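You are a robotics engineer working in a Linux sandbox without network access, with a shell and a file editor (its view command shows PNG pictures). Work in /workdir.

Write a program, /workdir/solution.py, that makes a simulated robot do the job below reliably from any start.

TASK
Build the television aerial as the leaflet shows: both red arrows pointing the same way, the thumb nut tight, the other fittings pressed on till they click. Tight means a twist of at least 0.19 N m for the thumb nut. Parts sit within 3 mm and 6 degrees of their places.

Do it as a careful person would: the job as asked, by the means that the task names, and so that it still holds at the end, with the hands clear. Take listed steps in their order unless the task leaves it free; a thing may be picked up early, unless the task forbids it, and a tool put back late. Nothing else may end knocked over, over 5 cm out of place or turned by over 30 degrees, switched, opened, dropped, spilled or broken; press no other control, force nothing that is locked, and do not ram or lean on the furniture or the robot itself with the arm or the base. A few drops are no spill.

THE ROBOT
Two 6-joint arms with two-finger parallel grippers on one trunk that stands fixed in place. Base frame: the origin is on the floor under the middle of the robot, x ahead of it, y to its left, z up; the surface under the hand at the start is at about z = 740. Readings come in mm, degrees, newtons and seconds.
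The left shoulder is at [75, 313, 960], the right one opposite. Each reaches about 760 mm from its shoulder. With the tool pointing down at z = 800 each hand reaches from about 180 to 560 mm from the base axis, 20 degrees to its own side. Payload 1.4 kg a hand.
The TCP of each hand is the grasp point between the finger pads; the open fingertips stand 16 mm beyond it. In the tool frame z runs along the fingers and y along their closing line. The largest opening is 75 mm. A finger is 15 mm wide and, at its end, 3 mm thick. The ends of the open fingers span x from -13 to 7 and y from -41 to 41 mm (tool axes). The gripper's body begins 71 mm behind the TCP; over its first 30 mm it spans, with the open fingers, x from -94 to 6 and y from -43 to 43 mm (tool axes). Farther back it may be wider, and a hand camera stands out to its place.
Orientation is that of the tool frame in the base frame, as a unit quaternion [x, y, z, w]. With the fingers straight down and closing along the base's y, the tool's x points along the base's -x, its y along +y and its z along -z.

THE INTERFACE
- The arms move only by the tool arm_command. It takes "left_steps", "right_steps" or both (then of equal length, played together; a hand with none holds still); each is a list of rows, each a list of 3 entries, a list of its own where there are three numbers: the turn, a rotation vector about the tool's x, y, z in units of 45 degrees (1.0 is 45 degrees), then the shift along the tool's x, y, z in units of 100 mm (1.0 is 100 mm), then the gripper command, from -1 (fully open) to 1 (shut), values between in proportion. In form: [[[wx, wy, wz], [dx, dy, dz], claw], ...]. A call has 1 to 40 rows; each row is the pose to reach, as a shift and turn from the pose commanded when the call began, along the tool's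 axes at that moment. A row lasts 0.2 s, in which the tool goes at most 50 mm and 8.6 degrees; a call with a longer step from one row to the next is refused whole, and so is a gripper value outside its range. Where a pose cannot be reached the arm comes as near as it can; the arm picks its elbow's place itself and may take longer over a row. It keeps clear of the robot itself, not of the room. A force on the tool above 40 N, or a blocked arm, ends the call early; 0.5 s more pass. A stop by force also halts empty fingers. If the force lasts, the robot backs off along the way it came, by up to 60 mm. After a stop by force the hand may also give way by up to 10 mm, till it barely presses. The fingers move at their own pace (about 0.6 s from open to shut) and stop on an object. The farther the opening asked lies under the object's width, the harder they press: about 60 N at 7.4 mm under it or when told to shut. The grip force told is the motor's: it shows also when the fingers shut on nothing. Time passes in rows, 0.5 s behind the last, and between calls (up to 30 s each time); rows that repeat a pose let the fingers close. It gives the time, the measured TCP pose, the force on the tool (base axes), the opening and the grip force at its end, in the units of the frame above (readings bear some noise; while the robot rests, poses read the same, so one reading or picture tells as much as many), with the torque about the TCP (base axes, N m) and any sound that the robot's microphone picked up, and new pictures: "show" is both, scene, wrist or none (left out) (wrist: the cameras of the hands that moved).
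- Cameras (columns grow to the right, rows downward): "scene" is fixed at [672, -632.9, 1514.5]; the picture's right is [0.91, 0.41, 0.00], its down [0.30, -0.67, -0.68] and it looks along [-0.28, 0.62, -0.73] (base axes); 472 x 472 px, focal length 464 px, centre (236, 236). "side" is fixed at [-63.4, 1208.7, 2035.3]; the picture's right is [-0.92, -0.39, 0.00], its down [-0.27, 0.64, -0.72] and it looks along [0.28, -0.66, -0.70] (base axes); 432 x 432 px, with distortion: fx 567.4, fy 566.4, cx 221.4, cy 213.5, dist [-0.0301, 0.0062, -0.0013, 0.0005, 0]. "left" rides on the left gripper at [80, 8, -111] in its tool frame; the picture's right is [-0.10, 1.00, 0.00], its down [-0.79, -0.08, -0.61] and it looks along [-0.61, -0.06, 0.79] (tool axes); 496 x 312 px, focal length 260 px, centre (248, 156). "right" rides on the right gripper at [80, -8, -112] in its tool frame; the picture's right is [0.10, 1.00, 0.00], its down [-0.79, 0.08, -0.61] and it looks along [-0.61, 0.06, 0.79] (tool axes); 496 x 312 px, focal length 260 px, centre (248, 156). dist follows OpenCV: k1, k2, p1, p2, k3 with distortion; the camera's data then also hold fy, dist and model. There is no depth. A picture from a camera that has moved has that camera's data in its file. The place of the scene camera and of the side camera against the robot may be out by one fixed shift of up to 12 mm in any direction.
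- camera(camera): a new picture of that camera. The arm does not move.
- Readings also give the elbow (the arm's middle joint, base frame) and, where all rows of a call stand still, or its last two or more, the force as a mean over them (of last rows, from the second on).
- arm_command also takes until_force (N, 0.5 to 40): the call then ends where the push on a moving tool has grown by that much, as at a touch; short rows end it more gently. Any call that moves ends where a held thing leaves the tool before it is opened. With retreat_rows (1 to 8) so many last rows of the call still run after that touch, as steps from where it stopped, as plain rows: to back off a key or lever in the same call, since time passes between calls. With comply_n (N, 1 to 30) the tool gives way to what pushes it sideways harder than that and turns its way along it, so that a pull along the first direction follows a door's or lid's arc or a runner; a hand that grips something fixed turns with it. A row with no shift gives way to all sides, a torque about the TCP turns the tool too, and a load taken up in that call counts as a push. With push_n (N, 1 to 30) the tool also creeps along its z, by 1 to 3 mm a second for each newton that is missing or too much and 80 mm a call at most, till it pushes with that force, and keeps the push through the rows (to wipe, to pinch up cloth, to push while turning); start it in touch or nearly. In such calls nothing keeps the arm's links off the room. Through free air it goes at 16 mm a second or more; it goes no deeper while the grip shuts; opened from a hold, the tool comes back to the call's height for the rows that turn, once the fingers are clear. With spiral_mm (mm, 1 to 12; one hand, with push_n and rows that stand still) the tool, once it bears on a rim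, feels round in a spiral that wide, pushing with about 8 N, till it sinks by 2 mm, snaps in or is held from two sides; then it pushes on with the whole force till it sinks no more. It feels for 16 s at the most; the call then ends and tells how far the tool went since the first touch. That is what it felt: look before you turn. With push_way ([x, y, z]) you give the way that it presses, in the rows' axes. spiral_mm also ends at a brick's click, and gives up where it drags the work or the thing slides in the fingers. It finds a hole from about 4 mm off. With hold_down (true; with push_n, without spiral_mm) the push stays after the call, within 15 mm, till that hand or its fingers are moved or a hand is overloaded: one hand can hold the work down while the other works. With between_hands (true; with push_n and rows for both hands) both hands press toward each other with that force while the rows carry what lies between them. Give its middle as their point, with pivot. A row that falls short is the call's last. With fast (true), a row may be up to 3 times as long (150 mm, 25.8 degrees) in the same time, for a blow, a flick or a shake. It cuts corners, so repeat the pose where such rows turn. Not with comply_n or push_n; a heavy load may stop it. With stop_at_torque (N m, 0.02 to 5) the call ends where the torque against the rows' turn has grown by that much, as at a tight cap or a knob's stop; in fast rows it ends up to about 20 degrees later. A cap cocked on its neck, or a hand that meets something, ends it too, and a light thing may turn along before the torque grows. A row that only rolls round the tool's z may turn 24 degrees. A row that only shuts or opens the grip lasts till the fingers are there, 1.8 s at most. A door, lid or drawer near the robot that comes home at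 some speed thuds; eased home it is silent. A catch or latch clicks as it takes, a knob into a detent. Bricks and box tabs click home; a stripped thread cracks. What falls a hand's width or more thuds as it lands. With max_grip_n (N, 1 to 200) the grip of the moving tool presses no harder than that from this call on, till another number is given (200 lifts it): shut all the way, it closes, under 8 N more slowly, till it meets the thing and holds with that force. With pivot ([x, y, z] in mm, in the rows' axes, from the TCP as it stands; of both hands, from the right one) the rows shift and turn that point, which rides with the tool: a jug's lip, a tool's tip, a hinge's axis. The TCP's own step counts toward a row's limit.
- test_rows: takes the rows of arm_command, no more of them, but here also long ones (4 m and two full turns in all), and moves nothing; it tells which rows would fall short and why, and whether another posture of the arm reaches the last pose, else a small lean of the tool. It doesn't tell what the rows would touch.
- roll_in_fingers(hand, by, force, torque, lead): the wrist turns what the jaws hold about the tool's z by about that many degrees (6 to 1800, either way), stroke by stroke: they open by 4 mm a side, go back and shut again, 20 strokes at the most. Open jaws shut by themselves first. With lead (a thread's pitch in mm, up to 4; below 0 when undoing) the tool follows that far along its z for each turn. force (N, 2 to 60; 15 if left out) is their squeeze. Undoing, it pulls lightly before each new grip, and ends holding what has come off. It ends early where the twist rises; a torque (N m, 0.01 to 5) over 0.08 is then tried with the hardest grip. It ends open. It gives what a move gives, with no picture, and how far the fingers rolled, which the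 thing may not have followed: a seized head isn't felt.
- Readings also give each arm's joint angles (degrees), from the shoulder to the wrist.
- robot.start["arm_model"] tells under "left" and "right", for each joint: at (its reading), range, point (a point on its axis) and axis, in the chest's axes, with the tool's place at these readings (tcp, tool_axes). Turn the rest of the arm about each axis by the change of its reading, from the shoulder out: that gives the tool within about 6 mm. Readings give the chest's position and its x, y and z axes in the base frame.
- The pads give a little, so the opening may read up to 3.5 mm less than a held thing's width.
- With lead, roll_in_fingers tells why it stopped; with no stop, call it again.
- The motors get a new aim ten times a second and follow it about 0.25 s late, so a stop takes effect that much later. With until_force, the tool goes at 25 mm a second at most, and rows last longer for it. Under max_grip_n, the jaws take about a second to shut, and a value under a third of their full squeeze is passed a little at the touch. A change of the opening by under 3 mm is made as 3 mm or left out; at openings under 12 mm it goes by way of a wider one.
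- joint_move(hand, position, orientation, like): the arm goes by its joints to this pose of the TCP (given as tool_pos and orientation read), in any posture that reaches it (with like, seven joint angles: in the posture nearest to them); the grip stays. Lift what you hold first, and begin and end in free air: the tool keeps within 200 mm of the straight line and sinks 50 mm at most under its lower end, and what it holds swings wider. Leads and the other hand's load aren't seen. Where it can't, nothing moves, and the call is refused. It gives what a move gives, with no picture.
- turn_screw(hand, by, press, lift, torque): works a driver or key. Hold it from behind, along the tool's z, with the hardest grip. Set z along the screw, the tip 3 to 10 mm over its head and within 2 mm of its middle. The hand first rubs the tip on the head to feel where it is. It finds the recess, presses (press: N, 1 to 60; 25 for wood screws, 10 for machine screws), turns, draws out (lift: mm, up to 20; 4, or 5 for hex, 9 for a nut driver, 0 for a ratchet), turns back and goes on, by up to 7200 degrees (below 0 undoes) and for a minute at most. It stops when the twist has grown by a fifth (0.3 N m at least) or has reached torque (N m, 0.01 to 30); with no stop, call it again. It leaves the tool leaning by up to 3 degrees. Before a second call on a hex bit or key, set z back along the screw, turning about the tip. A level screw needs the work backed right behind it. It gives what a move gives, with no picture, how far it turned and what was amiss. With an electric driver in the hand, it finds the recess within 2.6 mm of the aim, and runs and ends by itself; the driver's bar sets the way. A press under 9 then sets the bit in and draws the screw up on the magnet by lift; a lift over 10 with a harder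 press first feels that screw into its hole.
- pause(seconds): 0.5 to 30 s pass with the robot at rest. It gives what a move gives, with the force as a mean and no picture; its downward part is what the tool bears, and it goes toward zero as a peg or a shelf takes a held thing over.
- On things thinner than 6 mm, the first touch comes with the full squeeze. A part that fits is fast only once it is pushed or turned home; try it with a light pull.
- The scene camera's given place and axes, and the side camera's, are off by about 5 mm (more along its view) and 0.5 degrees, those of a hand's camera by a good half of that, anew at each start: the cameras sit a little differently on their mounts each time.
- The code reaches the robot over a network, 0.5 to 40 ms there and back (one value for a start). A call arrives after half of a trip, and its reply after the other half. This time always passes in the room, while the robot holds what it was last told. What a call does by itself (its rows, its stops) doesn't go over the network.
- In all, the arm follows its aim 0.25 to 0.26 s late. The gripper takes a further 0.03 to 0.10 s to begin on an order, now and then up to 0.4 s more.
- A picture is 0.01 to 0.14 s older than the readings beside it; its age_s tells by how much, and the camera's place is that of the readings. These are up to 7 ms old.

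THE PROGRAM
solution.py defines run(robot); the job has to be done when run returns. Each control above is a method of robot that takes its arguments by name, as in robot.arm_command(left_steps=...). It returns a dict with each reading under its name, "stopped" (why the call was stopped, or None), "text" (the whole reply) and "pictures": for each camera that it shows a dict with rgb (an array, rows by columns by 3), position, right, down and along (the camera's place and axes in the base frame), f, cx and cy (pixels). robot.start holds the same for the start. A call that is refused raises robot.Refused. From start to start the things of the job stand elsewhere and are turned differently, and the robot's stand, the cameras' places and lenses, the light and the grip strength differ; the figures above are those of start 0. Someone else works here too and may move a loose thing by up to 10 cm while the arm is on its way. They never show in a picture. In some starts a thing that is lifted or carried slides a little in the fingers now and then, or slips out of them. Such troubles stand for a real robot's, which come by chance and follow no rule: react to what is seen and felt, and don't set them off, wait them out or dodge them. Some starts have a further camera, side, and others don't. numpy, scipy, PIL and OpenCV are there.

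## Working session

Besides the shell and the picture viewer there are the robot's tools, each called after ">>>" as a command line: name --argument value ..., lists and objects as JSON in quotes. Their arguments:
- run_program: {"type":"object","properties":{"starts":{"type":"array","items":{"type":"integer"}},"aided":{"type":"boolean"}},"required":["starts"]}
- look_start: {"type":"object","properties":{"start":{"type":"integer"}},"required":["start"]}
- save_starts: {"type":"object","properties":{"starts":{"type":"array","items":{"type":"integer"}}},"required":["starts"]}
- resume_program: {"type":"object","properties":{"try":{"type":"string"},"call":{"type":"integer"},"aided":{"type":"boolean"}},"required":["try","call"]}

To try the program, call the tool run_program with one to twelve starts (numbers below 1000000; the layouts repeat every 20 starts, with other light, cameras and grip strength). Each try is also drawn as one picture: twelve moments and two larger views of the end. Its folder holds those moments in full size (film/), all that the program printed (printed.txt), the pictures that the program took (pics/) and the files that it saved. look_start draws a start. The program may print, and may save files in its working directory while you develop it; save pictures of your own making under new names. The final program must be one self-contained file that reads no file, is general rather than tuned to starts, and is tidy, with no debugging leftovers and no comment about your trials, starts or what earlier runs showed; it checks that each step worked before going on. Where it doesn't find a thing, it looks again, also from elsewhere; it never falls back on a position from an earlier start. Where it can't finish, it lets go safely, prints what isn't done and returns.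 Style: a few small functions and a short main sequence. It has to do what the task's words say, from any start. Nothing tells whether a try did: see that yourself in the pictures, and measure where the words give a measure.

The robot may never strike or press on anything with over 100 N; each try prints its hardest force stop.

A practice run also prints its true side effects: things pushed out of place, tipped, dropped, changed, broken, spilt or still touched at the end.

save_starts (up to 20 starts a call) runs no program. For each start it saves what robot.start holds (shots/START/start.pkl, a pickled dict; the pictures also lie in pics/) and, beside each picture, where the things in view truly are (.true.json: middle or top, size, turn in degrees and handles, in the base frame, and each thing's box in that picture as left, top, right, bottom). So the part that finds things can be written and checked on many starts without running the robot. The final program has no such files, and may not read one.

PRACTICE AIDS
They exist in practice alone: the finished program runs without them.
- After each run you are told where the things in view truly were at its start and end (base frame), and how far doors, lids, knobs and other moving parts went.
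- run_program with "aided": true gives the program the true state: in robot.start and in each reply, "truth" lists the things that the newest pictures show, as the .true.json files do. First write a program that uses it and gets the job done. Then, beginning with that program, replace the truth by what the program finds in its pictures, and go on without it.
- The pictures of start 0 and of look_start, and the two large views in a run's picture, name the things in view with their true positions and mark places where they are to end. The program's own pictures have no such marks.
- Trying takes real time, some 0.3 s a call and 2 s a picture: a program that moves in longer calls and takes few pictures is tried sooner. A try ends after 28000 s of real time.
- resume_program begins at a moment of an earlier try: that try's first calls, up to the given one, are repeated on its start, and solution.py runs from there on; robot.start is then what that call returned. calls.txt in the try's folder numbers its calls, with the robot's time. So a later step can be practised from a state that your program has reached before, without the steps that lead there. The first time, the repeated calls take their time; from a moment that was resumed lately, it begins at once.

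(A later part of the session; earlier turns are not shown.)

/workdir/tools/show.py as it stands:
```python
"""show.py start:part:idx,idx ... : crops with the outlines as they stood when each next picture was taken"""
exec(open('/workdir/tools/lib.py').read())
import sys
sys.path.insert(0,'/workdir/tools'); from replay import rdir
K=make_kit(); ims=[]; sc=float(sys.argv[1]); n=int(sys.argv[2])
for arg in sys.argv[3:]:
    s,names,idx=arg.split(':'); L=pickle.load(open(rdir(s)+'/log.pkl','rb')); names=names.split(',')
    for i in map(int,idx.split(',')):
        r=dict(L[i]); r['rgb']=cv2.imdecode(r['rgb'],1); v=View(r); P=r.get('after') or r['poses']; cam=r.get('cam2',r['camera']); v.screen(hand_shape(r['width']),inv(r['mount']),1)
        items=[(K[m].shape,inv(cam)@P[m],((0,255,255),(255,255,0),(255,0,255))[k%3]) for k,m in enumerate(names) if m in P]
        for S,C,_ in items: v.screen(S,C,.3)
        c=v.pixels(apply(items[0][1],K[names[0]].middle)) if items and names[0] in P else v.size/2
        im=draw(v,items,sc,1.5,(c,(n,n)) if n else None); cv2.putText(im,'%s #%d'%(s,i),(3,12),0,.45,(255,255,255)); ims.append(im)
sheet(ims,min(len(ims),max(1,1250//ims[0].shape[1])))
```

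```bash
cd /workdir; cat src/84_foot.py src/86_nut.py src/89_job.py src/90_main.py; cat exp/common.py exp/dbg.py exp/r1.py
```

```text
# ---------------------------------------------------------------- bringing the foot within reach

LIFT = 10.0
TRAIL = (9, 9, 2.5)
HOPELESS = 1e4
FOOT_OUTLINE = np.array([between(shift(a), shift(b), t)[:3, 3] * size for size in (1, .7, .35)
                         for a, b in zip(rect(204, 124, 0, r=32), np.roll(rect(204, 124, 0, r=32), -1, 0))
                         for t in np.arange(0, 1, 9 / max(norm(b - a), 9))])


def standing(places):
    """Poses on the table from rows of x, y and turn."""
    x, y, yaw = np.moveaxis(places, -1, 0)
    c, s, o = np.cos(np.radians(yaw)), np.sin(np.radians(yaw)), 0 * x
    return np.moveaxis(np.array([[c, -s, o, x], [s, c, o, y], [o, o, o + 1, o + TABLE], [o, o, o, o + 1]]), (0, 1), (-2, -1))


def foot_room(floor, places):
    poses = standing(places)
    return floor.room(FOOT_OUTLINE @ np.swapaxes(poses[..., :3, :3], -1, -2) + poses[..., None, :3, 3]).min(-1)


def foot_price(world, places):
    """How ill some places of the foot suit the arms in the steps that are to come."""
    total = 0
    for part in world.parts.values():
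        if part.seat is None or part.fitted:
            continue
        ways = [way for way in part.ways if way[0][2, 2] < -.7 and way[1] == part.ways[0][1]]
        holds = part.turns[:, None] @ np.array([way[0] for way in ways])
        seats = (standing(places) @ part.place())[:, None, None] @ holds
        options = []
        for arm in world.arms:
            leave, take = strain(arm, seats, part.force > 0), LEG + 20
            if part.pose is not None and part.pose[2, 2] > .7:
                take = np.minimum(strain(arm, part.pose @ holds).min(0), take)
            elif (part.name in ROD_LENGTHS) == (arm.hand == 'left'):
                take = 0
            if part.name == 'nut':
                take = take + 250 / ((leave < np.inf).sum(1) + 1e-3)
            options.append((leave.min(1) + take + [way[2] for way in ways]).min(1))
        total += np.minimum(np.min(options, 0), 400)
    return total


def foot_path(floor, start, goal):
    """Places along which the foot can be slid: straight to a spot with room, round, and straight on."""
    paths = []
    for x, y, turns in itertools.product(np.arange(-20, 201, 20), np.arange(-120, 121, 20), (0, -1)):
        swing = (goal[2] - start[2]) % 360 + 360 * turns
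        via, end = goal[:2] + (x, y), start[2] + swing
        corners = np.array([start, [*via, start[2]], [*via, end], [*goal[:2], end]])
        paths.append(np.concatenate([np.linspace(a, b, 16) for a, b in zip(corners, corners[1:])]))
        if not x and not y:
            paths.append(np.linspace(start, corners[-1], 48))
    paths = np.array(paths)
    room = np.array([foot_room(floor, path) for path in paths])
    need = np.minimum(22, np.minimum(room[:, :1] + np.arange(48), room[:, -1:] + np.arange(48)[::-1]) - 3)
    steps = np.diff(paths, axis=1)
    price = (norm(steps).sum(1) + (np.abs(steps[..., 2]) * paths[:, 1:, 0]).sum(1) / 150
             + 40 * np.maximum(0, need - room).max(1))
    path = paths[price.argmin()]
    along = np.r_[0, np.cumsum(norm(np.diff(path, axis=0) * (1, 1, 2)))]
    return np.transpose([np.interp(np.linspace(0, along[-1], int(along[-1] / 8) + 2), along, column) for column in path.T])


def plan_slide(world, path):
    """The arm and the grip on the mast that take the foot farthest along a path, and how far that is."""
    foot, mast = world.parts['foot'], world.parts['mast']
    ways = [(M @ grip, width, price) for grip, width, price in mast.ways for M in mast.turns if grip[2, 2] < -.4]
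    G = (standing(path) @ mast.pose)[:, None] @ np.array([way[0] for way in ways])
    options = []
    for arm in world.arms:
        prices, jumps = strain(arm, G), np.abs(np.diff(arm.solve(G), axis=0)).max(-1) > 30
        prices[1:][jumps] = np.inf
        prices = np.maximum.accumulate(prices) + [way[2] for way in ways] - 5 * np.arange(len(path))[:, None]
        prices[-1] -= 40
        options += [(prices[:, k].min(), arm, k, prices[:, k].argmin()) for k in range(len(ways))]
    best = (np.inf, None)
    for price, arm, k, end in sorted(options, key=lambda option: option[0]):
        if price >= best[0] or not end:
            continue
        if separation(apply(ways[k][0], hand_bodies(ways[k][1], 7)[REST_OF_HAND]), as_boxes(mast.shape.boxes)) < 1:
            continue
        boxes = world.obstacles(arm, world.group(foot))
        extra, opening = fitting(world, arm, G[0, k], ways[k][1], world.obstacles(arm, [mast]), 0)
        if opening:
            for n in [*range(3, end, 3), end]:
                if fitting(world, arm, G[n, k], ways[k][1], boxes, 0)[0] > 20:
                    price, end = price + 5 * (end - n + 3) + 40, n - 3
                    break
        if opening and end > 0 and price + extra < best[0]:
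            best = (price + extra, (arm, *ways[k][:2], opening, end))
    return best[1]


def slide_foot(world, path, arm, grip, width, opening):
    """Slides the foot along a path by the mast, with most of its weight on the hand."""
    foot, mast = world.parts['foot'], world.parts['mast']
    grasp(world, arm, mast, grip, width, opening)
    hold, centre = inv(foot.pose) @ arm.tool, apply(inv(arm.tool), world.middle(mast))
    arm.bear(LIFT * Z, centre, rows=5)
    ahead = path + unit(np.gradient(path, axis=0)) * TRAIL
    poses = standing(np.r_[ahead, ahead[-1:], ahead[-1:]]) @ inv(standing(path[0])) @ foot.pose
    arm.follow(arm.solve(poses @ hold), free=False, push=LIFT * Z, point=centre)
    arm.bear(-2 * Z, centre, rows=5)
    arm.relax()
    pose = arm.tool @ inv(hold)
    pose = shift(*pose[:2, 3], foot.pose[2, 3]) @ turn(Z, yaw_of(pose) - yaw_of(foot.pose)) @ frame(foot.pose[:3, :3])
    world.put(foot, pose, spread(5, 5, .7, .3, .3, 3))
    arm.open(opening)
    arm.line(arm.tool @ shift(0, 0, -BACK_OFF), 8, free=False, show=True)
    see(world, arm, foot, mast)


def rehearse(world, place, enough):
    """The price of all the moves that are to come, with the foot at a place."""
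    before, total = world.snapshot(), 0
    world.parts['foot'].pose = standing(place)
    for part in map(world.parts.get, ORDER):
        if not part.fitted and part.pose is not None and total < enough:
            total += min(plan(world, part)[1], HOPELESS)
        part.pose, part.holder = part.seat, part.base
    world.go_back(before)
    return total


def choose_place(world, floor, here):
    """The place for the foot from which the rest of the job is easiest; it may be the present one."""
    places = np.array(list(itertools.product(np.arange(290, 540, 10), np.arange(-80, 170, 15), np.arange(42, 139, 12))), float)
    places = np.r_[[here], places[foot_room(floor, places) > 14]]
    extras = np.r_[-40, 4 * np.maximum(0, 24 - foot_room(floor, places[1:]))]
    prices, best, chosen = foot_price(world, places) + extras, np.inf, here
    for count in range(16):
        k = prices.argmin()
        if prices[k] == np.inf or count >= 4 and best < HOPELESS:
            break
        total = rehearse(world, places[k], best - extras[k]) + extras[k] + foot_price(world, places[k:k + 1])[0] / 2
        if total < best:
            best, chosen = total, places[k]
        prices[1:][norm((places[1:] - places[k]) * (1, 1, 2)) < 45] = prices[k] = np.inf
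    return chosen


def bring_foot(world, foot):
    """Moves the foot near, and turns it so that each end of the boom comes to the arm that has its parts."""
    boom = world.parts['boom']
    boxes = world.boxes([part for part in world.known() if foot not in part.lineage()])
    floor = Floor(world, np.r_[boxes, apply(boom.pose, [cuboid((-40, -24, 0), (40, 24, 9))])], (45, 0))
    goal = None
    for _ in range(4):
        here = np.array([*foot.pose[:2, 3], yaw_of(foot.pose)])
        goal = choose_place(world, floor, here) if goal is None else goal
        path = foot_path(floor, here, goal)
        way = None if np.less(apart(standing(here), standing(goal)), (18, 7)).all() else plan_slide(world, path)
        if way is None:
            break
        slide_foot(world, path[:way[-1] + 1], *way[:-1])
    return True


# ---------------------------------------------------------------- the thumb nut

PITCH = 1.0
TWIST = .32
STEP = 8


def stroke(world, arm, nut, ways):
    """The widest turn, clockwise from above, that a hand has room for on the nut.
    Gives its merit, the way to hold the nut, and the turns of the nut along it."""
    seat, boxes, yaws = world.where(nut.base) @ nut.seat, world.obstacles(arm, [nut]), np.arange(360, -360, -STEP)
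    turned, best = seat @ np.array([turn(Z, yaw) for yaw in yaws]), (0, None, None)
    for grip, width, _ in ways:
        Q, over = arm.solve(turned @ grip), arm.solve(shift(nut.depth * Z) @ turned @ grip @ shift(-BACK_OFF * Z))
        good = (arm.leeway(Q) > 6) & (arm.leeway(over) > 4) & (np.abs(np.diff(Q, axis=0, prepend=Q[:1])).max(1) < 30)
        good[good] = [world.room(arm, q, hand_bodies(width, 12)[REST_OF_HAND], boxes) > 6 for q in Q[good]]
        run = 0
        for k, ok in enumerate(good):
            run = (run + 1) * ok
            merit = (run - 1) * (1 - abs(grip[0, 2]) * .8)
            if merit > best[0]:
                best = (merit, (grip, width), yaws[k + 1 - run:k + 1])
    return best


def twist(world, arm, grip, yaws, level, **options):
    """Turns the hand round the mast's screw, with the nut's grip at a height. False if it was stopped."""
    nut = world.parts['nut']
    axis = world.where(nut.base) @ nut.seat @ shift(level * Z)
    return arm.follow(arm.solve(np.array([axis @ turn(Z, yaw) @ grip for yaw in [*yaws, yaws[-1]]])), **options)


def twist_felt(arm):
    """The twist against a clockwise turn: the lesser of what the whole arm and the last joint feel."""
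    roll = arm.give(arm.q, -arm.force, torque=-arm.torque)[5] * STIFFNESS[5]
    return min(arm.torque[2], roll / -arm.tool[2, 2])


def start_nut(world, nut, leg):
    """Sets the held nut on the screw and turns it till the thread has taken it."""
    arm = leg.arm
    yaws = stroke(world, arm, nut, [(leg.grip, leg.width, 0)])[2]
    if yaws is None:
        yaws = yaw_of(inv(world.where(nut.base)) @ leg.target) + np.array([STEP, 0, -STEP])
    yaws = yaws[max(0, len(yaws) // 2 - 5):][:11]
    arrive(world, nut, nut.seat @ turn(Z, yaws[0]))
    for k in range(6):
        rim = nut.seat @ shift(apply(turn(Z, 90 * k), 1.5 * X) * (k > 1) + nut.depth * Z) @ turn(Z, yaws[0])
        if k:
            hover(world, nut, rim @ shift(3 * Z))
        carry_to(world, nut, rim @ shift(-6 * Z), 1.2, free=False)
        twist(world, arm, inv(nut.pose), yaws, nut.depth - 6, free=False, stop_at_torque=.25)
        arm.relax()
        if holds_fast(nut):
            break
        twist(world, arm, inv(nut.pose), yaws[::-1], nut.depth + 6)
    else:
        raise Trouble("the thread doesn't take the nut")
    let_go(world, arm, leg.openings[1], nut.seat @ shift(0, 0, nut.depth - 1.2), spread(.4, .4, 1, .7, .7, 1), nut.base)
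    if not confirm(world, nut):
        raise Astray(nut)


def turn_nut(world, arm, grip, yaws):
    """Makes one stroke with the nut; once it bears, in small steps. Tells whether it is tight, and where the hand stands."""
    nut = world.parts['nut']
    level = height(world, nut)

    def reached():
        return yaws[0] + 20 - (yaws[0] + 20 - yaw_of(inv(world.where(nut.base)) @ arm.tool @ inv(grip))) % 360

    twist(world, arm, grip, yaws, level - 2, free=False, stop_at_torque=.24)
    for yaw in np.arange(reached() - 5, yaws[-1], -4):
        if twist_felt(arm) > TWIST:
            break
        twist(world, arm, grip, [yaw], level - 1, free=False)
    tight = twist_felt(arm) > TWIST
    arm.relax()
    nut.pose = nut.seat @ shift(0, 0, max(0, level - (yaws[0] - reached()) / 360 * PITCH))
    world.loosen(nut, spread(.1, .1, .3, 0, 0, 0))
    return tight, reached()


def tighten(world, nut):
    """Runs the nut down stroke by stroke till it is tight."""
    (merit, way, yaws), arm = max(((stroke(world, arm, nut, nut.ways[:5]), arm) for arm in world.arms), key=lambda s: s[0][0])
    if merit < 2:
        raise Trouble('no hand has room to turn the nut')
    grip, opening = way[0], way[1] + 12
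    grasp(world, arm, nut, turn(Z, yaws[0] - yaw_of(nut.pose)) @ grip, way[1], opening)
    for _ in range(int(2 * nut.depth / PITCH * 360 / np.ptp(yaws))):
        tight, yaw = turn_nut(world, arm, grip, yaws)
        arm.open(opening)
        if tight:
            arm.line(arm.tool @ shift(-BACK_OFF * Z), 8, free=False, show=True)
            if not confirm(world, nut) or height(world, nut) > 2:
                raise Trouble("the nut has stuck before it was down")
            return
        twist(world, arm, grip, [*np.arange(yaw, yaws[0], STEP), yaws[0]], height(world, nut), show=True)
        see(world, arm, *nut.lineage()[::-1])
        arm.line(world.where(nut.base) @ nut.seat @ shift(0, 0, height(world, nut)) @ turn(Z, yaws[0]) @ grip, 3)
        arm.open(0)
    raise Trouble("the nut doesn't get tight")


# ---------------------------------------------------------------- the job

def move(world, part):
    """Makes one move with a part: to its seat, or to a place from where it can be taken better.
    Tells whether the part is fitted."""
    seated = part.holder is part.base
    if seated and part.name == 'nut':
        tighten(world, part)
        return True
    if part.holder is None:
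        locate(world, part)
    leg = plan(world, part)[0]
    if leg is None:
        raise Trouble('no way was found to move the %s' % part.name)
    part.leg = leg
    if leg.arm.load is None:
        leg.arm.clicked = False
        pick_up(world, part, leg, not seated)
    if leg.settled is not None:
        set_down(world, part, leg)
    elif part.name == 'nut':
        start_nut(world, part, leg)
    else:
        fit_on(world, part, leg, seated)
        return True
    return False


def withdraw(world):
    """Takes the hands a little away from whatever they are near."""
    for arm in world.arms:
        if world.room(arm, arm.q, world.hand(arm), world.obstacles(arm, now=True)) < 10:
            if not arm.load:
                arm.open(max(arm.width + 8, 30))
            arm.line(shift(30 * Z) @ arm.tool if arm.load else arm.tool @ shift(-30 * Z), 6, free=False)


def put_aside(world, part):
    """Sets a held part down wherever there is room."""
    leg = Planner(world, part, [world.where(part)] * 2 + waystations(world, part), aside=True).solve()[0]
    if leg is None:
        raise Trouble('there is no place to put the %s down' % part.name)
    set_down(world, part, leg)


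def recover(world, part, trouble):
    """Gets ready to go on after a mishap."""
    if part.leg:
        part.failures.append(part.leg.taking)
    lost, held = getattr(trouble, 'part', None), any(arm.load for arm in world.arms)
    if lost is part and part.holder and not held:
        world.forget(part)
    withdraw(world)
    if lost not in (None, part) or part.base is None:
        locate(world, world.parts['foot'])
    elif held:
        put_aside(world, part)


def persist(world, part, action):
    """Repeats an action on a part till it tells that it is done, and tries again where something goes wrong."""
    trouble = None
    for _ in range(12):
        try:
            if trouble:
                recover(world, part, trouble)
            trouble = None
            if action(world, part):
                part.fitted = True
                return
        except Trouble as mishap:
            print('Trying again:', mishap)
            trouble = mishap
    raise Trouble('the %s could not be put in place' % part.name)


def stand_clear(world):
    """Puts down what is still held and takes both hands away."""
    for arm in world.arms:
        try:
            withdraw(world)
            if arm.load:
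                put_aside(world, arm.load)
            arm.sweep(route(world, arm, rest(arm.hand)))
        except Trouble as trouble:
            print('While standing clear:', trouble)


def run(robot):
    world = World(robot)
    try:
        survey(world)
        for name in ORDER:
            persist(world, world.parts[name], move)
            if name == 'mast':
                persist(world, world.parts['foot'], bring_foot)
        print('The aerial is built.')
    except (Trouble, robot.Refused) as trouble:
        print('Stopped: %s. Not done: %s.' % (trouble, ', '.join(name for name in ORDER if not world.parts[name].fitted)))
    stand_clear(world)

import pickle
NAMES={'aerial foot':'foot','aerial boom':'boom','aerial mast':'mast','dipole lid':'lid','gain knob':'knob','loop dipole':'dipole','reflector grid':'reflector','thick washer':'washer','thumb nut':'nut'}
def truths(reply):
    out={}
    for t in reply.get('truth') or []:
        n=NAMES.get(t['name'])
        if 'director' in t['name']: n={v:k for k,v in ROD_LENGTHS.items()}[int(round(t['size'][1]))]
        if n: out[n]=t
    return out
def truth_pose(n,t):
    M=shift(*t['centre'][:2],t['foot_top_z'][0])@turn(Z,t['yaw'])
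    if n=='boom': M=M@shift(-3,0,0)
    return M
LOG=[]
def keep(view,tag,**k):
    a=view.arm
    LOG.append(dict(rgb=view.rgb,f=view.f,cx=view.centre[0]+.5,cy=view.centre[1]+.5,hand=a.hand,read=a.read.copy(),q=a.q.copy(),mount=a.mount.copy(),camera=view.camera.copy(),width=a.width,tag=tag,truth=truths(a.reply),t=a.reply['t'],**k))
def dump(): pickle.dump(LOG,open('log.pkl','wb'))
np.set_printoptions(precision=2,suppress=True,linewidth=170)
def aided_start(robot,views=6):
    w=World(robot); th=truths(robot.start)
    for a in w.arms:
        v=w.picture(a); print('mount',w.find_mount(v))
    for n,t in th.items(): w.put(w.parts[n],truth_pose(n,t),spread(.4,.4,.2,.05,.05,.4) if n=='foot' else spread(1.5,1.5,.3,.3,.3,1))
    foot=w.parts['foot']
    for a in w.arms:
        travel(w,a,rest(a.hand))
    for a in w.arms:
        dirs=[]
        for k in range(views):
            v=look_at(w,a,foot.pose[:3,3]+[0,0,30],260 if k<2 else 200,dirs,room=35 if k<2 else 20)
            if k<3: w.find_mount(v)
            q=w.track(v,foot); keep(v,'foot',quality=q)
        print(a.hand,q,a.errors[1],a.origin)
        travel(w,a,rest(a.hand))
    return w,th
CALLS=[]
_call=Arm.call
def _logged(self,rows,show=None,**o):
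    r=_call(self,rows,show,**o); h=self.hand
    CALLS.append(dict(hand=h,cmd=inverse(h,self.command),read=self.read.copy(),F=np.array(r[h+'_ft_force']),T=np.array(r[h+'_torque']),t=r['t'],n=len(rows),o=o,stopped=r['stopped'],way=self.way.copy(),width=self.width,joints=r.get(h+'_joint angles'),text=[l for l in r['text'].split('\n') if not l.startswith(('t:','left_','right_','chest','truth'))]))
    return r
Arm.call=_logged
def dump(): pickle.dump(LOG,open('log.pkl','wb')); pickle.dump(CALLS,open('calls.pkl','wb'))
import glob
def save(w,tag='',**more):
    t=max(a.reply['t'] for a in w.arms)
    ref=lambda v:('@arm',v.hand) if isinstance(v,Arm) else ('@part',v.name) if isinstance(v,Part) else v
    S=dict(P=w.P,more=more,tag=tag,arms=[{k:ref(v) for k,v in vars(a).items() if k not in('robot','reply')} for a in w.arms],
           parts={n:{k:ref(v) for k,v in vars(p).items() if k not in('shape','ways','turns','middle')} for n,p in w.parts.items()},
           world={k:v for k,v in vars(w).items() if k not in('robot','arms','parts','P','views')})
    pickle.dump(S,open('state_%.1f.pkl'%t,'wb')); print('SAVED',tag,'%.1f'%t)
def restore(robot):
    fs=sorted(glob.glob('/workdir/runs/*/state_%.1f.pkl'%robot.start['t']))
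    if not fs: return None
    S=pickle.load(open(fs[-1],'rb')); w=World(robot); w.P=S['P']; print('RESTORED',fs[-1],S['tag'])
    A={a.hand:a for a in w.arms}
    un=lambda v:(A if v[0]=='@arm' else w.parts)[v[1]] if isinstance(v,tuple) and len(v)==2 and isinstance(v[0],str) and v[0][:1]=='@' else v
    for a,d in zip(w.arms,S['arms']): vars(a).update({k:un(v) for k,v in d.items()})
    for n,d in S['parts'].items(): vars(w.parts[n]).update({k:un(v) for k,v in d.items()})
    vars(w).update(S['world']); w.more=S['more']
    return w
import time,traceback
W=[None]
def now(): return max(a.reply['t'] for a in W[0].arms)
D=np.array([1,1,1,57.3,57.3,57.3])
OUT=[]
import resource,signal
def _alarm(*a): raise TimeoutError('wall clock')
if not globals().get('LOUD'):
    try: resource.setrlimit(resource.RLIMIT_DATA,(1300<<20,1300<<20)); signal.signal(signal.SIGALRM,_alarm); signal.alarm(2700)
    except Exception as e: print('no guard',e)
T0=time.time()
def say(*a):
    if time.time()-T0>2700: raise TimeoutError('wall clock')
    OUT.append(' '.join(map(str,('%6.1f'%now(),*a))))
    if not globals().get('LOUD'): open('log.txt','a').write(OUT[-1]+'\n')
    if globals().get('LOUD'): print(OUT[-1],flush=True)
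TAPE=[]
class Recorder:
    def __init__(s,robot): s.robot=robot; s.start=robot.start; s.Refused=robot.Refused; s.note('start',{},robot.start)
    def note(s,name,k,r):
        c=dict(r); c['pictures']={n:{**p,'rgb':cv2.imencode('.png',p['rgb'])[1]} for n,p in (r.get('pictures') or {}).items() if n in SIDE}
        TAPE.append((name,k,c)); return r
    def __getattr__(s,name): return lambda **k:s.note(name,k,getattr(s.robot,name)(**k))
def dump():
    if globals().get('LOUD'): return
    print('rss %d MB cpu %d s wall %d s'%(resource.getrusage(0).ru_maxrss>>10,time.process_time(),time.time()-T0))
    pickle.dump(TAPE,open('tape.pkl','wb')); open('log.txt','w').write('\n'.join(OUT)+'\n')
    pickle.dump(LOG,open('log.pkl','wb'))
TH={}
_take=Arm.take
def _tk(self,reply):
    TH.update(truths(reply)); r=_take(self,reply)
    x=[l for l in reply['text'].split('\n') if l.startswith('heard')]
    if W[0] and (reply.get('stopped') or x or 'out of reach' in reply['text']): say('   !',self.hand,reply.get('stopped'),x,'out of reach' in reply['text'],self.force,self.width)
    return r
Arm.take=_tk
def centre(w,p):
    B=p.shape.boxes.reshape(-1,3); return apply(w.where(p),(B.min(0)+B.max(0))/2)
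def tru(n):
    t=TH.get(n); return t and 'T(%d %d %d y%d t%d z%d)'%(*t['centre'],t['yaw'],t['tilt'],t['foot_top_z'][0])
def est(w,p):
    if p not in w.known(): return p.name+':none'
    M=w.where(p); return '%s(%d %d %d y%d t%d)'%(p.name,*np.rint(centre(w,p)),round(yaw_of(M)),round(np.degrees(np.arccos(np.clip(M[2,2],-1,1)))))
def wrap(name,after=None,before=None):
    f=globals()[name]
    def g(*a,**k):
        if before: before(*a,**k)
        t=time.process_time(); r=f(*a,**k); g.cpu=time.process_time()-t
        if after: after(r,*a,**k)
        return r
    globals()[name]=g
QS=[]
_track=World.track
def _tr(self,view,part,*a,**k):
    r=_track(self,view,part,*a,**k); QS.append((part.name[:4],r[0])); return r
World.track=_tr
_pic=World.picture
def _pc(self,arm):
    v=_pic(self,arm); QS.clear(); keep(v,'',poses={p.name:self.where(p) for p in self.known()},white=arm.white); LOG[-1]['rgb']=cv2.imencode('.png',v.rgb)[1]; return v
World.picture=_pc
def stamp():
    w=W[0]
    if LOG and w:
        a=w.arms[LOG[-1]['hand']=='right']; LOG[-1].update(after={p.name:w.where(p) for p in w.known()},cam2=a.tool@a.mount,mount=a.mount)
_c2=Arm.call
def _call2(self,*a,**k):
    if LOG and 'after' not in LOG[-1]: stamp()
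    return _c2(self,*a,**k)
Arm.call=_call2
def qs(): return '#%d '%(len(LOG)-1)+' '.join('%s%.2f'%q for q in dict(QS).items() if q[1] and q[0] not in('fitt','rod '))
def seat_of(world,part):
    now=world.where(part); seat=min(world.where(part.base)@part.seat@part.turns,key=lambda M:apart(M,now)[1])
    return seat@turn(Z,yaw_of(inv(seat)@now)) if len(part.turns)>2 else seat
def err(w,p): return gap(seat_of(w,p),w.where(p))*D
wrap('survey',lambda r,w:say('survey',*[est(w,p) for p in w.parts.values()]))
wrap('examine',lambda r,w,p:say('examine',r,est(w,p),tru(p.name),'#%d'%(len(LOG)-1),FIT[0] and 'q%.2f lead%.2f odds%.1f n%d'%(FIT[0].quality,min(FIT[0].lead,9),FIT[0].odds,len(FIT[0].views))) or FIT.__setitem__(0,None))
FIT=[None]; wrap('find',lambda r,*a,**k:FIT.__setitem__(0,r))
REH=[0]
def _plan(R,w,p):
    r=R[0]
    if not REH[0] and r: say('plan',p.name,r.arm.hand,'final' if r.settled is None else ('stage',r.target[:3,3].round(),round(r.settled[2,2],1)),r.width,r.openings,r.arm.solve(w.where(p)@r.grip).round(),r.arm.solve(r.target@r.grip).round(),'cpu%.1f'%plan.cpu)
wrap('plan',_plan)
wrap('choose_place',lambda r,*a:(REH.__setitem__(0,0),say('place',a[-1],r,'cpu%.0f'%choose_place.cpu)),lambda *a:REH.__setitem__(0,1))
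wrap('recover',None,lambda w,p,t:say('TROUBLE',t,est(w,p),tru(p.name)))
wrap('holds_fast',lambda r,p:say('  fast',r,err(W[0],p),tru(p.name)))
wrap('twist',lambda r,w,a,g,y,l,**o:o.get('free',1) or say('  twist',r,y[0],y[-1],round(l,1),a.torque,a.force,'felt%.2f'%twist_felt(a),tru('nut')))
wrap('confirm',lambda r,w,p:say('  confirm',r,qs(),err(w,p)))
wrap('see',lambda r,w,a,*p,**k:p and not a.load and say('  see',qs()))
wrap('see_load',lambda r,w,a,*p:say('  load',qs(),gap(a.grip0,a.load.pose)*D,a.width))
wrap('take_hold',lambda r,w,a,p,g:(setattr(a,'grip0',p.pose),say('  hold',a.width,a.force,gap(inv(g),p.pose)*D)))
def rel(w,p):
    B=w.parts['boom'] if p.base.name in('boom','dipole') else w.parts['foot']; b=B.name
    if p.name not in TH or b not in TH: return ''
    return 'estErr',(centre(w,p)-centre(w,B)-np.subtract(TH[p.name]['centre'],TH[b]['centre'])).round(1)
_sl=see_load
def see_load(w,a,*o):
    _sl(w,a,*o)
    if o: OUT[-1]+=' '+str(rel(w,a.load)[1:])
wrap('hover',lambda r,w,p,g:say('  above',miss(w,p,g)*D,(p.holder.target-p.holder.q)))
wrap('wipe',lambda r,w,p,*x:say('  wiped',err(w,p),p.holder.force))
_touch=World.touch
def _tc(w,p,e):
    a=err(w,p); _touch(w,p,e); say('  rim',a[:3],'->',err(w,p)[:3],p.holder.force)
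World.touch=_tc
if globals().get('LOUD'):
    _fo=Arm.follow; Arm.follow=lambda *a,**k:_fo(*a,**k) or True
wrap('enter',lambda r,w,p,*a:say('  entered',err(w,p),p.holder.force))
wrap('press_home',lambda r,p,m:say('  pressed',r,err(W[0],p)))
wrap('fit_on',lambda r,w,p,*l:say('SITS',est(w,p),tru(p.name),err(w,p)))
wrap('slide_foot',lambda r,w,path,a,g,*x:say('slid',a.hand,path[0],path[-1],'slant%d'%np.degrees(np.arccos(-g[2,2])),est(w,w.parts['foot']),tru('foot')))
def save(w,tag=''):
    S=dict(P=w.P,area=w.area,fence=w.fence,tag=tag,TH=TH,arms=[{k:v for k,v in vars(a).items() if k not in('robot','reply','view','load')} for a in w.arms],
           parts={n:(p.pose,p.last,getattr(p.holder,'name',None),p.fitted) for n,p in w.parts.items()})
    say('SAVED',tag,'call',len(TAPE)-1)
    if not globals().get('LOUD'): pickle.dump(S,open('state_%.1f.pkl'%now(),'wb'))
def load_state(w,f):
    S=pickle.load(open(f,'rb')); w.P,w.area,w.fence=S['P'],S['area'],S['fence']; TH.update(S['TH'])
    for a,d in zip(w.arms,S['arms']): vars(a).update(d)
    for n,(pose,last,h,*f) in S['parts'].items(): p=w.parts[n]; p.pose,p.last,p.holder,p.fitted=pose,last,h and w.parts[h],f[0] if f else bool(h)
    return S['tag']
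def restore(robot):
    w=W[0]=World(robot if globals().get('LOUD') else Recorder(robot)); fs=sorted(glob.glob('/workdir/runs/*/state_%.1f.pkl'%robot.start['t']))
    fs=[f for f in fs if pickle.load(open(f,'rb')).get('key')==robot.start['left_tool_pos']+robot.start['right_tool_pos'] or abs(np.subtract(pickle.load(open(f,'rb'))['arms'][1]['read'],w.arms[1].read)).max()<.3]
    return w,(load_state(w,fs[-1]) if fs else None)
def run(robot):
    try:
        w,tag=restore(robot); K=w.parts
        steps=[('survey',lambda:survey(w))]+[(n,lambda n=n:persist(w,K[n],move)) for n in ORDER]; steps.insert(2,('foot',lambda:persist(w,K['foot'],bring_foot)))
        names=[s[0] for s in steps]
        for n,f in steps[names.index(tag)+1 if tag else 0:names.index(LAST)+1]: f(); save(w,n)
        if 'after' in globals(): after(w)
        stand_clear(w)
    except Exception as e: globals()['T0']+=100; say(''.join(l for l in traceback.format_exc().splitlines(True) if '^^' not in l)); print(repr(e))
    finally: dump()
LAST='white'
```

```bash
cd /workdir; ls runs | tail -8; for s in 24 25; do ./lg $s 2000 200 | grep "twist" | tail -14 | cut -c1-130; echo; done; cat tools/ed.py lg
```

```text
034_start23
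035_start23
036_start20
036_start21
036_start22
036_start23
036_start24
036_start25
 705.2 twist True -186.42061326513414 -186.42061326513414 1.4 [-0.09 -0.13 0.04] [-0.4 0.9 0.6] felt0.04 T(389 87 884 y91 t0 z877)
 706.1 twist True -190.42061326513414 -190.42061326513414 1.4 [-0.17 -0.19 0. ] [1.8 0.2 1. ] felt-0.06 T(389 87 884 y88 t0 z877)
 707.0 twist True -194.42061326513414 -194.42061326513414 1.4 [-0.29 -0.2 0.02] [1.4 0.6 -1.2] felt-0.01 T(389 87 884 y84 t0 z877)
 708.0 twist True -198.42061326513414 -198.42061326513414 1.4 [-0.24 -0.21 0.02] [1.5 -1. -0.3] felt-0.06 T(389 87 884 y80 t0 z877
 708.9 twist True -202.42061326513414 -202.42061326513414 1.4 [-0.18 -0.19 0.04] [1. -0.9 0.8] felt-0.02 T(389 87 884 y76 t0 z877)
 709.9 twist True -206.42061326513414 -206.42061326513414 1.4 [-0.17 -0.14 0.05] [0.1 0.1 1.4] felt0.05 T(389 87 884 y72 t0 z877)
 710.8 twist True -210.42061326513414 -210.42061326513414 1.4 [-0.06 -0.17 0.09] [-1.6 1. -0.7] felt0.09 T(389 87 884 y68 t0 z877)
 711.8 twist True -214.42061326513414 -214.42061326513414 1.4 [-0.18 -0.09 0.05] [1.6 -0.5 0.1] felt-0.01 T(389 87 884 y63 t0 z877
 731.1 twist True 16 -216 -0.0 [-0.11 -0.01 0.09] [0.3 -1.1 2.2] felt0.04 T(389 87 883 y-169 t0 z876)
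 749.3 twist True 16 -216 -0.5 [0.08 0.16 0.01] [1.1 -0.5 1.5] felt-0.03 T(389 87 883 y-40 t0 z876)
 768.3 twist True 16 -216 -1.3 [0.25 0.27 0.26] [1.6 -1.2 0.8] felt0.18 T(389 87 882 y91 t0 z875)
 782.0 twist False 16 -216 -1.9 [-0.01 -0.06 -0.01] [-0.3 -0.6 1.2] felt-0.01 T(389 87 882 y77 t0 z875)
 782.9 twist True 2.1026210441135404 2.1026210441135404 -0.9 [-0.08 -0.04 0.31] [-1.7 2. 0. ] felt0.21 T(389 87 882 y75 t0 z875)
 783.9 twist True -1.8973789558864596 -1.8973789558864596 -0.9 [0.05 0.06 0.38] [-0.5 0.7 -0.3] felt0.35 T(389 87 882 y72 t0 z875)

 584.2 twist True 206.85054360567585 206.85054360567585 0.6 [0. -0.16 0.04] [0.1 0.7 -0.2] felt0.01 T(409 50 883 y-65 t0 z876)
 585.3 twist True 202.85054360567585 202.85054360567585 0.6 [0.03 -0.34 0. ] [2.9 -1.4 0.2] felt-0.19 T(409 50 883 y-69 t0 z876)
 586.2 twist True 198.85054360567585 198.85054360567585 0.6 [-0.02 -0.42 0.04] [-4. 2.3 -0.1] felt0.04 T(409 50 883 y-73 t0 z876)
 587.1 twist True 194.85054360567585 194.85054360567585 0.6 [-0.02 -0.45 0.02] [-2.6 2. 0.2] felt0.02 T(409 50 883 y-77 t0 z876)
 588.0 twist True 190.85054360567585 190.85054360567585 0.6 [0.11 -0.29 0.05] [-2.1 0.5 0.2] felt0.05 T(409 50 883 y-81 t0 z876)
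 589.0 twist True 186.85054360567585 186.85054360567585 0.6 [0. -0.24 0.04] [-0.8 0.7 0.3] felt0.04 T(409 50 883 y-85 t0 z876)
 589.9 twist True 182.85054360567585 182.85054360567585 0.6 [-0.05 -0.34 0.02] [-1.8 1.5 -0.5] felt0.02 T(409 50 883 y-89 t0 z876)
 590.9 twist True 178.85054360567585 178.85054360567585 0.6 [-0.01 -0.37 0.05] [-1.2 1. 0.4] felt0.05 T(409 50 883 y-93 t0 z876)
 591.8 twist True 174.85054360567585 174.85054360567585 0.6 [-0.15 -0.39 0.04] [-3. 1.5 -0.3] felt0.04 T(409 50 883 y-97 t0 z876)
 592.7 twist True 170.85054360567585 170.85054360567585 0.6 [-0.05 -0.36 0.02] [-3.6 2.9 0. ] felt0.02 T(409 50 883 y-101 t0 z876)
 593.6 twist True 166.85054360567585 166.85054360567585 0.6 [-0.11 -0.32 0.03] [-1.5 1.3 -0.5] felt0.03 T(409 50 883 y-105 t0 z876
 594.5 twist True 162.85054360567585 162.85054360567585 0.6 [-0.1 -0.27 0. ] [-0.2 1.2 0.2] felt-0.01 T(409 50 883 y-109 t0 z876)
 610.3 twist True 352 160 -1.0 [-0.19 -0.28 0.01] [-1.5 0.3 1.5] felt0.01 T(409 50 882 y59 t0 z875)
 626.0 twist True 352 160 -1.5 [0.02 -0.07 0.62] [3. -3.5 0. ] felt0.41 T(409 51 882 y-124 t0 z875)

import glob as _G
def _file(f,a):
    fs=[f] if f.endswith('.py') else _G.glob('/workdir/src/%s*.py'%f)+sorted(_G.glob('/workdir/src/*.py'))
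    for g in fs:
        if a in open(g).read(): return g
    print('NOT FOUND',f,repr(a[:70]))
def sub(f,a,b,n=1):
    f=_file(f,a)
    if f: s=open(f).read(); open(f,'w').write(s.replace(a,b,n))
def cut(f,a,b,new):
    f=_file(f,a)
    if f:
        s=open(f).read(); i=s.index(a); j=s.find(b,i+1) if b else len(s)
        if j<0: print('END NOT FOUND',f,b)
        else: open(f,'w').write(s[:i]+new+s[j:])
#!/bin/bash
# lg start [tail]
d=$(ls -d /workdir/runs/*_start$1 | tail -1); echo "== $d"; grep -v "^ *[0-9.]* survey" $d/log.txt | grep -v '^  File\|^    [a-z~]\|^Traceback' | tail -${2:-1000} | sed 's/  */ /g; s/\[ /[/g' | cut -c1-${3:-190}
```

```bash
cd /workdir; ./lg 24 2000 170 | awk '/plan white/{f=1} f' | grep -v "see #\|SAVED" | head -60; ls runs/036_start24 | head -30
```

```text
1454.3 plan white left ('stage', array([363., 434., 755.]), np.float64(0.0)) 20 [36, 36] [16. 39. 105. 13. 8. 19.] [20. 23. 130. 18. -22. -68.] cpu0.5
1463.9 hold 19.2 [-1.5 -0.4 0. ] [1.03 -0. -2.08 0. 0.02 -0. ]
1466.4 load #189 whit0.47 [-0.76 0.02 1.54 -0.34 1.38 -0.29] 19.2
1472.0 load #190 whit0.45 [-0.6 0.04 1.86 -0.21 1.56 -0.37] 19.2
1484.3 examine True white(363 447 755 y84 t90) T(355 446 755 y91 t90 z748) #192 q0.62 lead1.58 odds4.7 n2
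1484.3 plan white left final 20 [36, 36] [47. 62. 80. 70. 27. -35.] [-24. 27. 96. 56. -48. -87.] cpu0.3
1496.2 hold 18.9 [-1.3 -0.6 0.7] [-0.59 0. 0.56 0. -0.03 0. ]
1498.7 load #195 whit0.79 [-0.15 -0.38 -2.3 -0.78 13.39 -0.34] 18.9
1507.4 load #196 whit0.64 [-0.64 -0.34 -2.24 -0.6 14.62 -0.46] 18.9 (array([5.1, 0.9, -1.3]),)
1509.0 load #197 whit0.63 [-0.95 -0.31 -2.24 -0.51 15.37 -0.62] 18.9 (array([4.8, 0.2, -2. ]),)
1510.1 load #198 whit0.63 [-1.13 -0.32 -2.25 -0.46 15.82 -0.73] 18.9 (array([5.5, -0.1, -2.3]),)
1511.3 load #199 whit0.63 [-1.32 -0.31 -2.25 -0.43 16.22 -0.87] 18.9 (array([5.1, 0.7, -3.2]),)
1523.9 above [-1.84 -4.47 20.53 -1.5 0.5 -0.1 ] [0.08 1.93 2.32 -2.55 -0.38 -0.19]
1541.8 wiped [-2.59 -3.44 21.23 -1.11 0.81 -0.43] [-1.1 2.3 33.2]
1544.2 load #200 whit0.52 [-1.44 -0.33 -2.27 -0.41 16.24 -0.97] 18.9 (array([2.1, 1.6, -11.2]),)
1545.7 load #201 whit0.50 [-1.56 -0.35 -2.27 -0.4 16.24 -1.03] 18.9 (array([1.2, 1.7, -11.5]),)
1547.0 load #202 whit0.49 [-1.64 -0.37 -2.27 -0.39 16.21 -1.11] 18.9 (array([1.8, 1.2, -11.9]),)
1551.9 ! left stopped in row 8 (left hand): the arm was blocked (hand on something outside); the commanded pose is now the measured one [] False [-0.7 1.7 6.3] 18.9
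1558.9 above [-5.26 2.06 15.89 -1.23 2.35 0.25] [-0.04 3.03 0.66 -1.95 -2.26 -0.39]
1578.9 wiped [-4.4 2.57 18.33 -0.94 2.14 -0.01] [-2.3 1.5 26.4]
1594.2 ! left stopped in row 3 (left hand): the force on the tool passed its limit at 41 N (the readings are from after the stop); the commanded pose is now the measured 
1595.5 wiped [-8.58 2.81 39.48 3.44 -1.64 -0.82] [-1. 0.1 4.2]
1599.4 load #203 whit0.52 [-1.65 -0.34 -2.23 -0.36 16.52 -1.19] 18.9 (array([6.2, 2.3, -2.6]),)
1600.9 load #204 whit0.53 [-1.68 -0.33 -2.21 -0.34 16.74 -1.32] 18.9 (array([6.2, 1.9, -3.1]),)
1602.2 load #205 whit0.53 [-1.72 -0.33 -2.22 -0.32 16.9 -1.41] 18.9 (array([5.7, 2.2, -3.6]),)
1613.6 above [-6.7 8.34 14.14 0.15 2.71 0.48] [0.08 3. 0.38 -3.29 -2.77 -0.03]
1627.5 ! left stopped in row 24 (left hand): the force on the tool passed its limit at 42 N (the readings are from after the stop); the commanded pose is now the measured
1628.8 wiped [-12.14 11.77 24.78 1.9 3.85 -0.4 ] [-0.9 1.3 5.2]
1648.5 wiped [-9.11 12.11 23.91 1.84 3.02 -0.14] [-3.9 -0.2 25.4]
1651.8 load #206 whit0.49 [-1.67 -0.35 -2.22 -0.31 16.97 -1.46] 18.9 (array([5.5, 4.8, -3.2]),)
1653.2 load #207 boom0.59 whit0.52 [-1.67 -0.37 -2.23 -0.3 17.12 -1.56] 18.9 (array([4.9, 4.5, -4.3]),)
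1654.6 load #208 boom0.51 whit0.52 [-1.74 -0.33 -2.23 -0.27 17.33 -1.65] 18.9 (array([5.1, 4.7, -3.9]),)
1666.8 above [-7.48 15.98 9.77 3.02 2.82 0.16] [0.21 2.46 -0.03 -4.3 -3.07 -1. ]
1669.5 ! left stopped in row 11 (left hand): the force on the tool passed its limit at 42 N (the readings are from after the stop); the commanded pose is now the measured
1686.0 wiped [3.8 11.94 5.52 4.65 -1.49 -0.93] [-5.4 6.2 -0.2]
1702.3 wiped [2.37 11.57 6.97 3.05 0.19 -0.11] [-5.3 4. 3.5]
1705.2 TROUBLE the boom isn't where it was white(465 261 892 y64 t4) T(455 261 893 y-115 t18 z875)
1711.3 TROUBLE the left arm was stopped on its way white(323 5 980 y22 t56) T(320 6 981 y-150 t39 z962)
1719.6 TROUBLE the left arm was stopped on its way white(411 350 798 y60 t8) T(402 347 799 y-115 t20 z777)
1724.8 TROUBLE the left arm was stopped on its way white(408 361 800 y60 t8) T(400 358 800 y-115 t21 z778)
1730.0 TROUBLE the left arm was stopped on its way white(410 358 799 y60 t8) T(401 354 799 y-115 t21 z777)
1734.7 TROUBLE the left arm was stopped on its way white(406 358 794 y60 t7) T(397 355 794 y-116 t20 z773)
1738.5 TROUBLE the left arm was stopped on its way white(404 359 793 y60 t7) T(396 356 793 y-115 t20 z772)
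1742.4 TROUBLE the left arm was stopped on its way white(403 360 792 y60 t6) T(394 357 792 y-116 t20 z772)
1746.0 TROUBLE the left arm was stopped on its way white(400 362 791 y60 t6) T(392 358 791 y-115 t20 z772)
1749.4 ! left stopped in row 4 (left hand): the held thing left the tool; the commanded pose is now the measured one [] False [0.4 -0.2 2.3] 0.0
1750.7 TROUBLE the white has slipped out of the fingers white(399 361 791 y60 t5) T(420 348 760 y-128 t0 z748)
1759.6 examine True white(427 348 760 y50 t0) T(420 348 760 y-128 t0 z748) #211 q0.62 lead1.52 odds1.7 n1
1759.6 plan white left final 14 [30, 30] [9. 27. 123. 16. 15. 47.] [-7. 21. 99. 41. 6. 17.] cpu0.1
1769.0 hold 13.3 [-0.4 0.4 0.9] [-0. 0.47 -0.17 0.18 0. 0. ]
1771.5 load #214 foot0.67 whit0.71 [0.16 -0.01 -0.21 1.37 -0.38 -0.32] 13.3
1775.0 load #215 foot0.87 mast0.78 boom0.79 whit0.65 [0.06 -0.43 -0.44 1.24 -0.2 -0.3 ] 12.9 (array([5. , -2.5, -0.7]),)
1776.5 load #216 foot0.80 mast0.62 boom0.89 whit0.71 [0.06 -0.27 -0.55 1.56 -0.13 -0.33] 12.9 (array([4.2, -1.4, -1. ]),)
1779.9 above [-0.06 0.16 -0.41 0.21 -0.01 0.08] [0.05 -0.16 0.16 -0.18 0.12 0.09]
1782.2 rim [0.03 1.75 5.38] -> [0.11 2.36 5.97] [0. 0. 4.5]
1794.7 wiped [1.12 -0.49 1.27 -0.5 -0.19 0.6 ] [1.9 -1.5 0.7]
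1801.2 ! left None ['heard: snap'] False [1. -0.7 12.9] 12.9
1802.5 pressed True [1.03 -0.87 -0.64 -1.32 0.45 1.17]
1802.5 entered [1.03 -0.87 -0.64 -1.32 0.45 1.17] [0.1 0.1 1.2]
1805.4 confirm True #217 foot0.80 mast0.64 boom0.86 whit0.72 [0.33 -0.03 0.1 -0.21 0.6 1.32]
calls.txt
film
film.png
log.pkl
log.txt
pics
printed.txt
solution.py
state_1044.4.pkl
state_1102.6.pkl
state_115.0.pkl
state_1199.2.pkl
state_1288.4.pkl
state_1359.2.pkl
state_1439.3.pkl
state_178.0.pkl
state_1805.4.pkl
state_322.5.pkl
state_375.4.pkl
state_433.1.pkl
state_60.9.pkl
state_799.5.pkl
state_845.1.pkl
state_890.4.pkl
state_930.9.pkl
tape.pkl
```

```bash
cd /workdir; python tools/show.py 1.0 0 24:white,boom:194,195,196,200 2>&1 | tail -3
```

```text
(no output)
```

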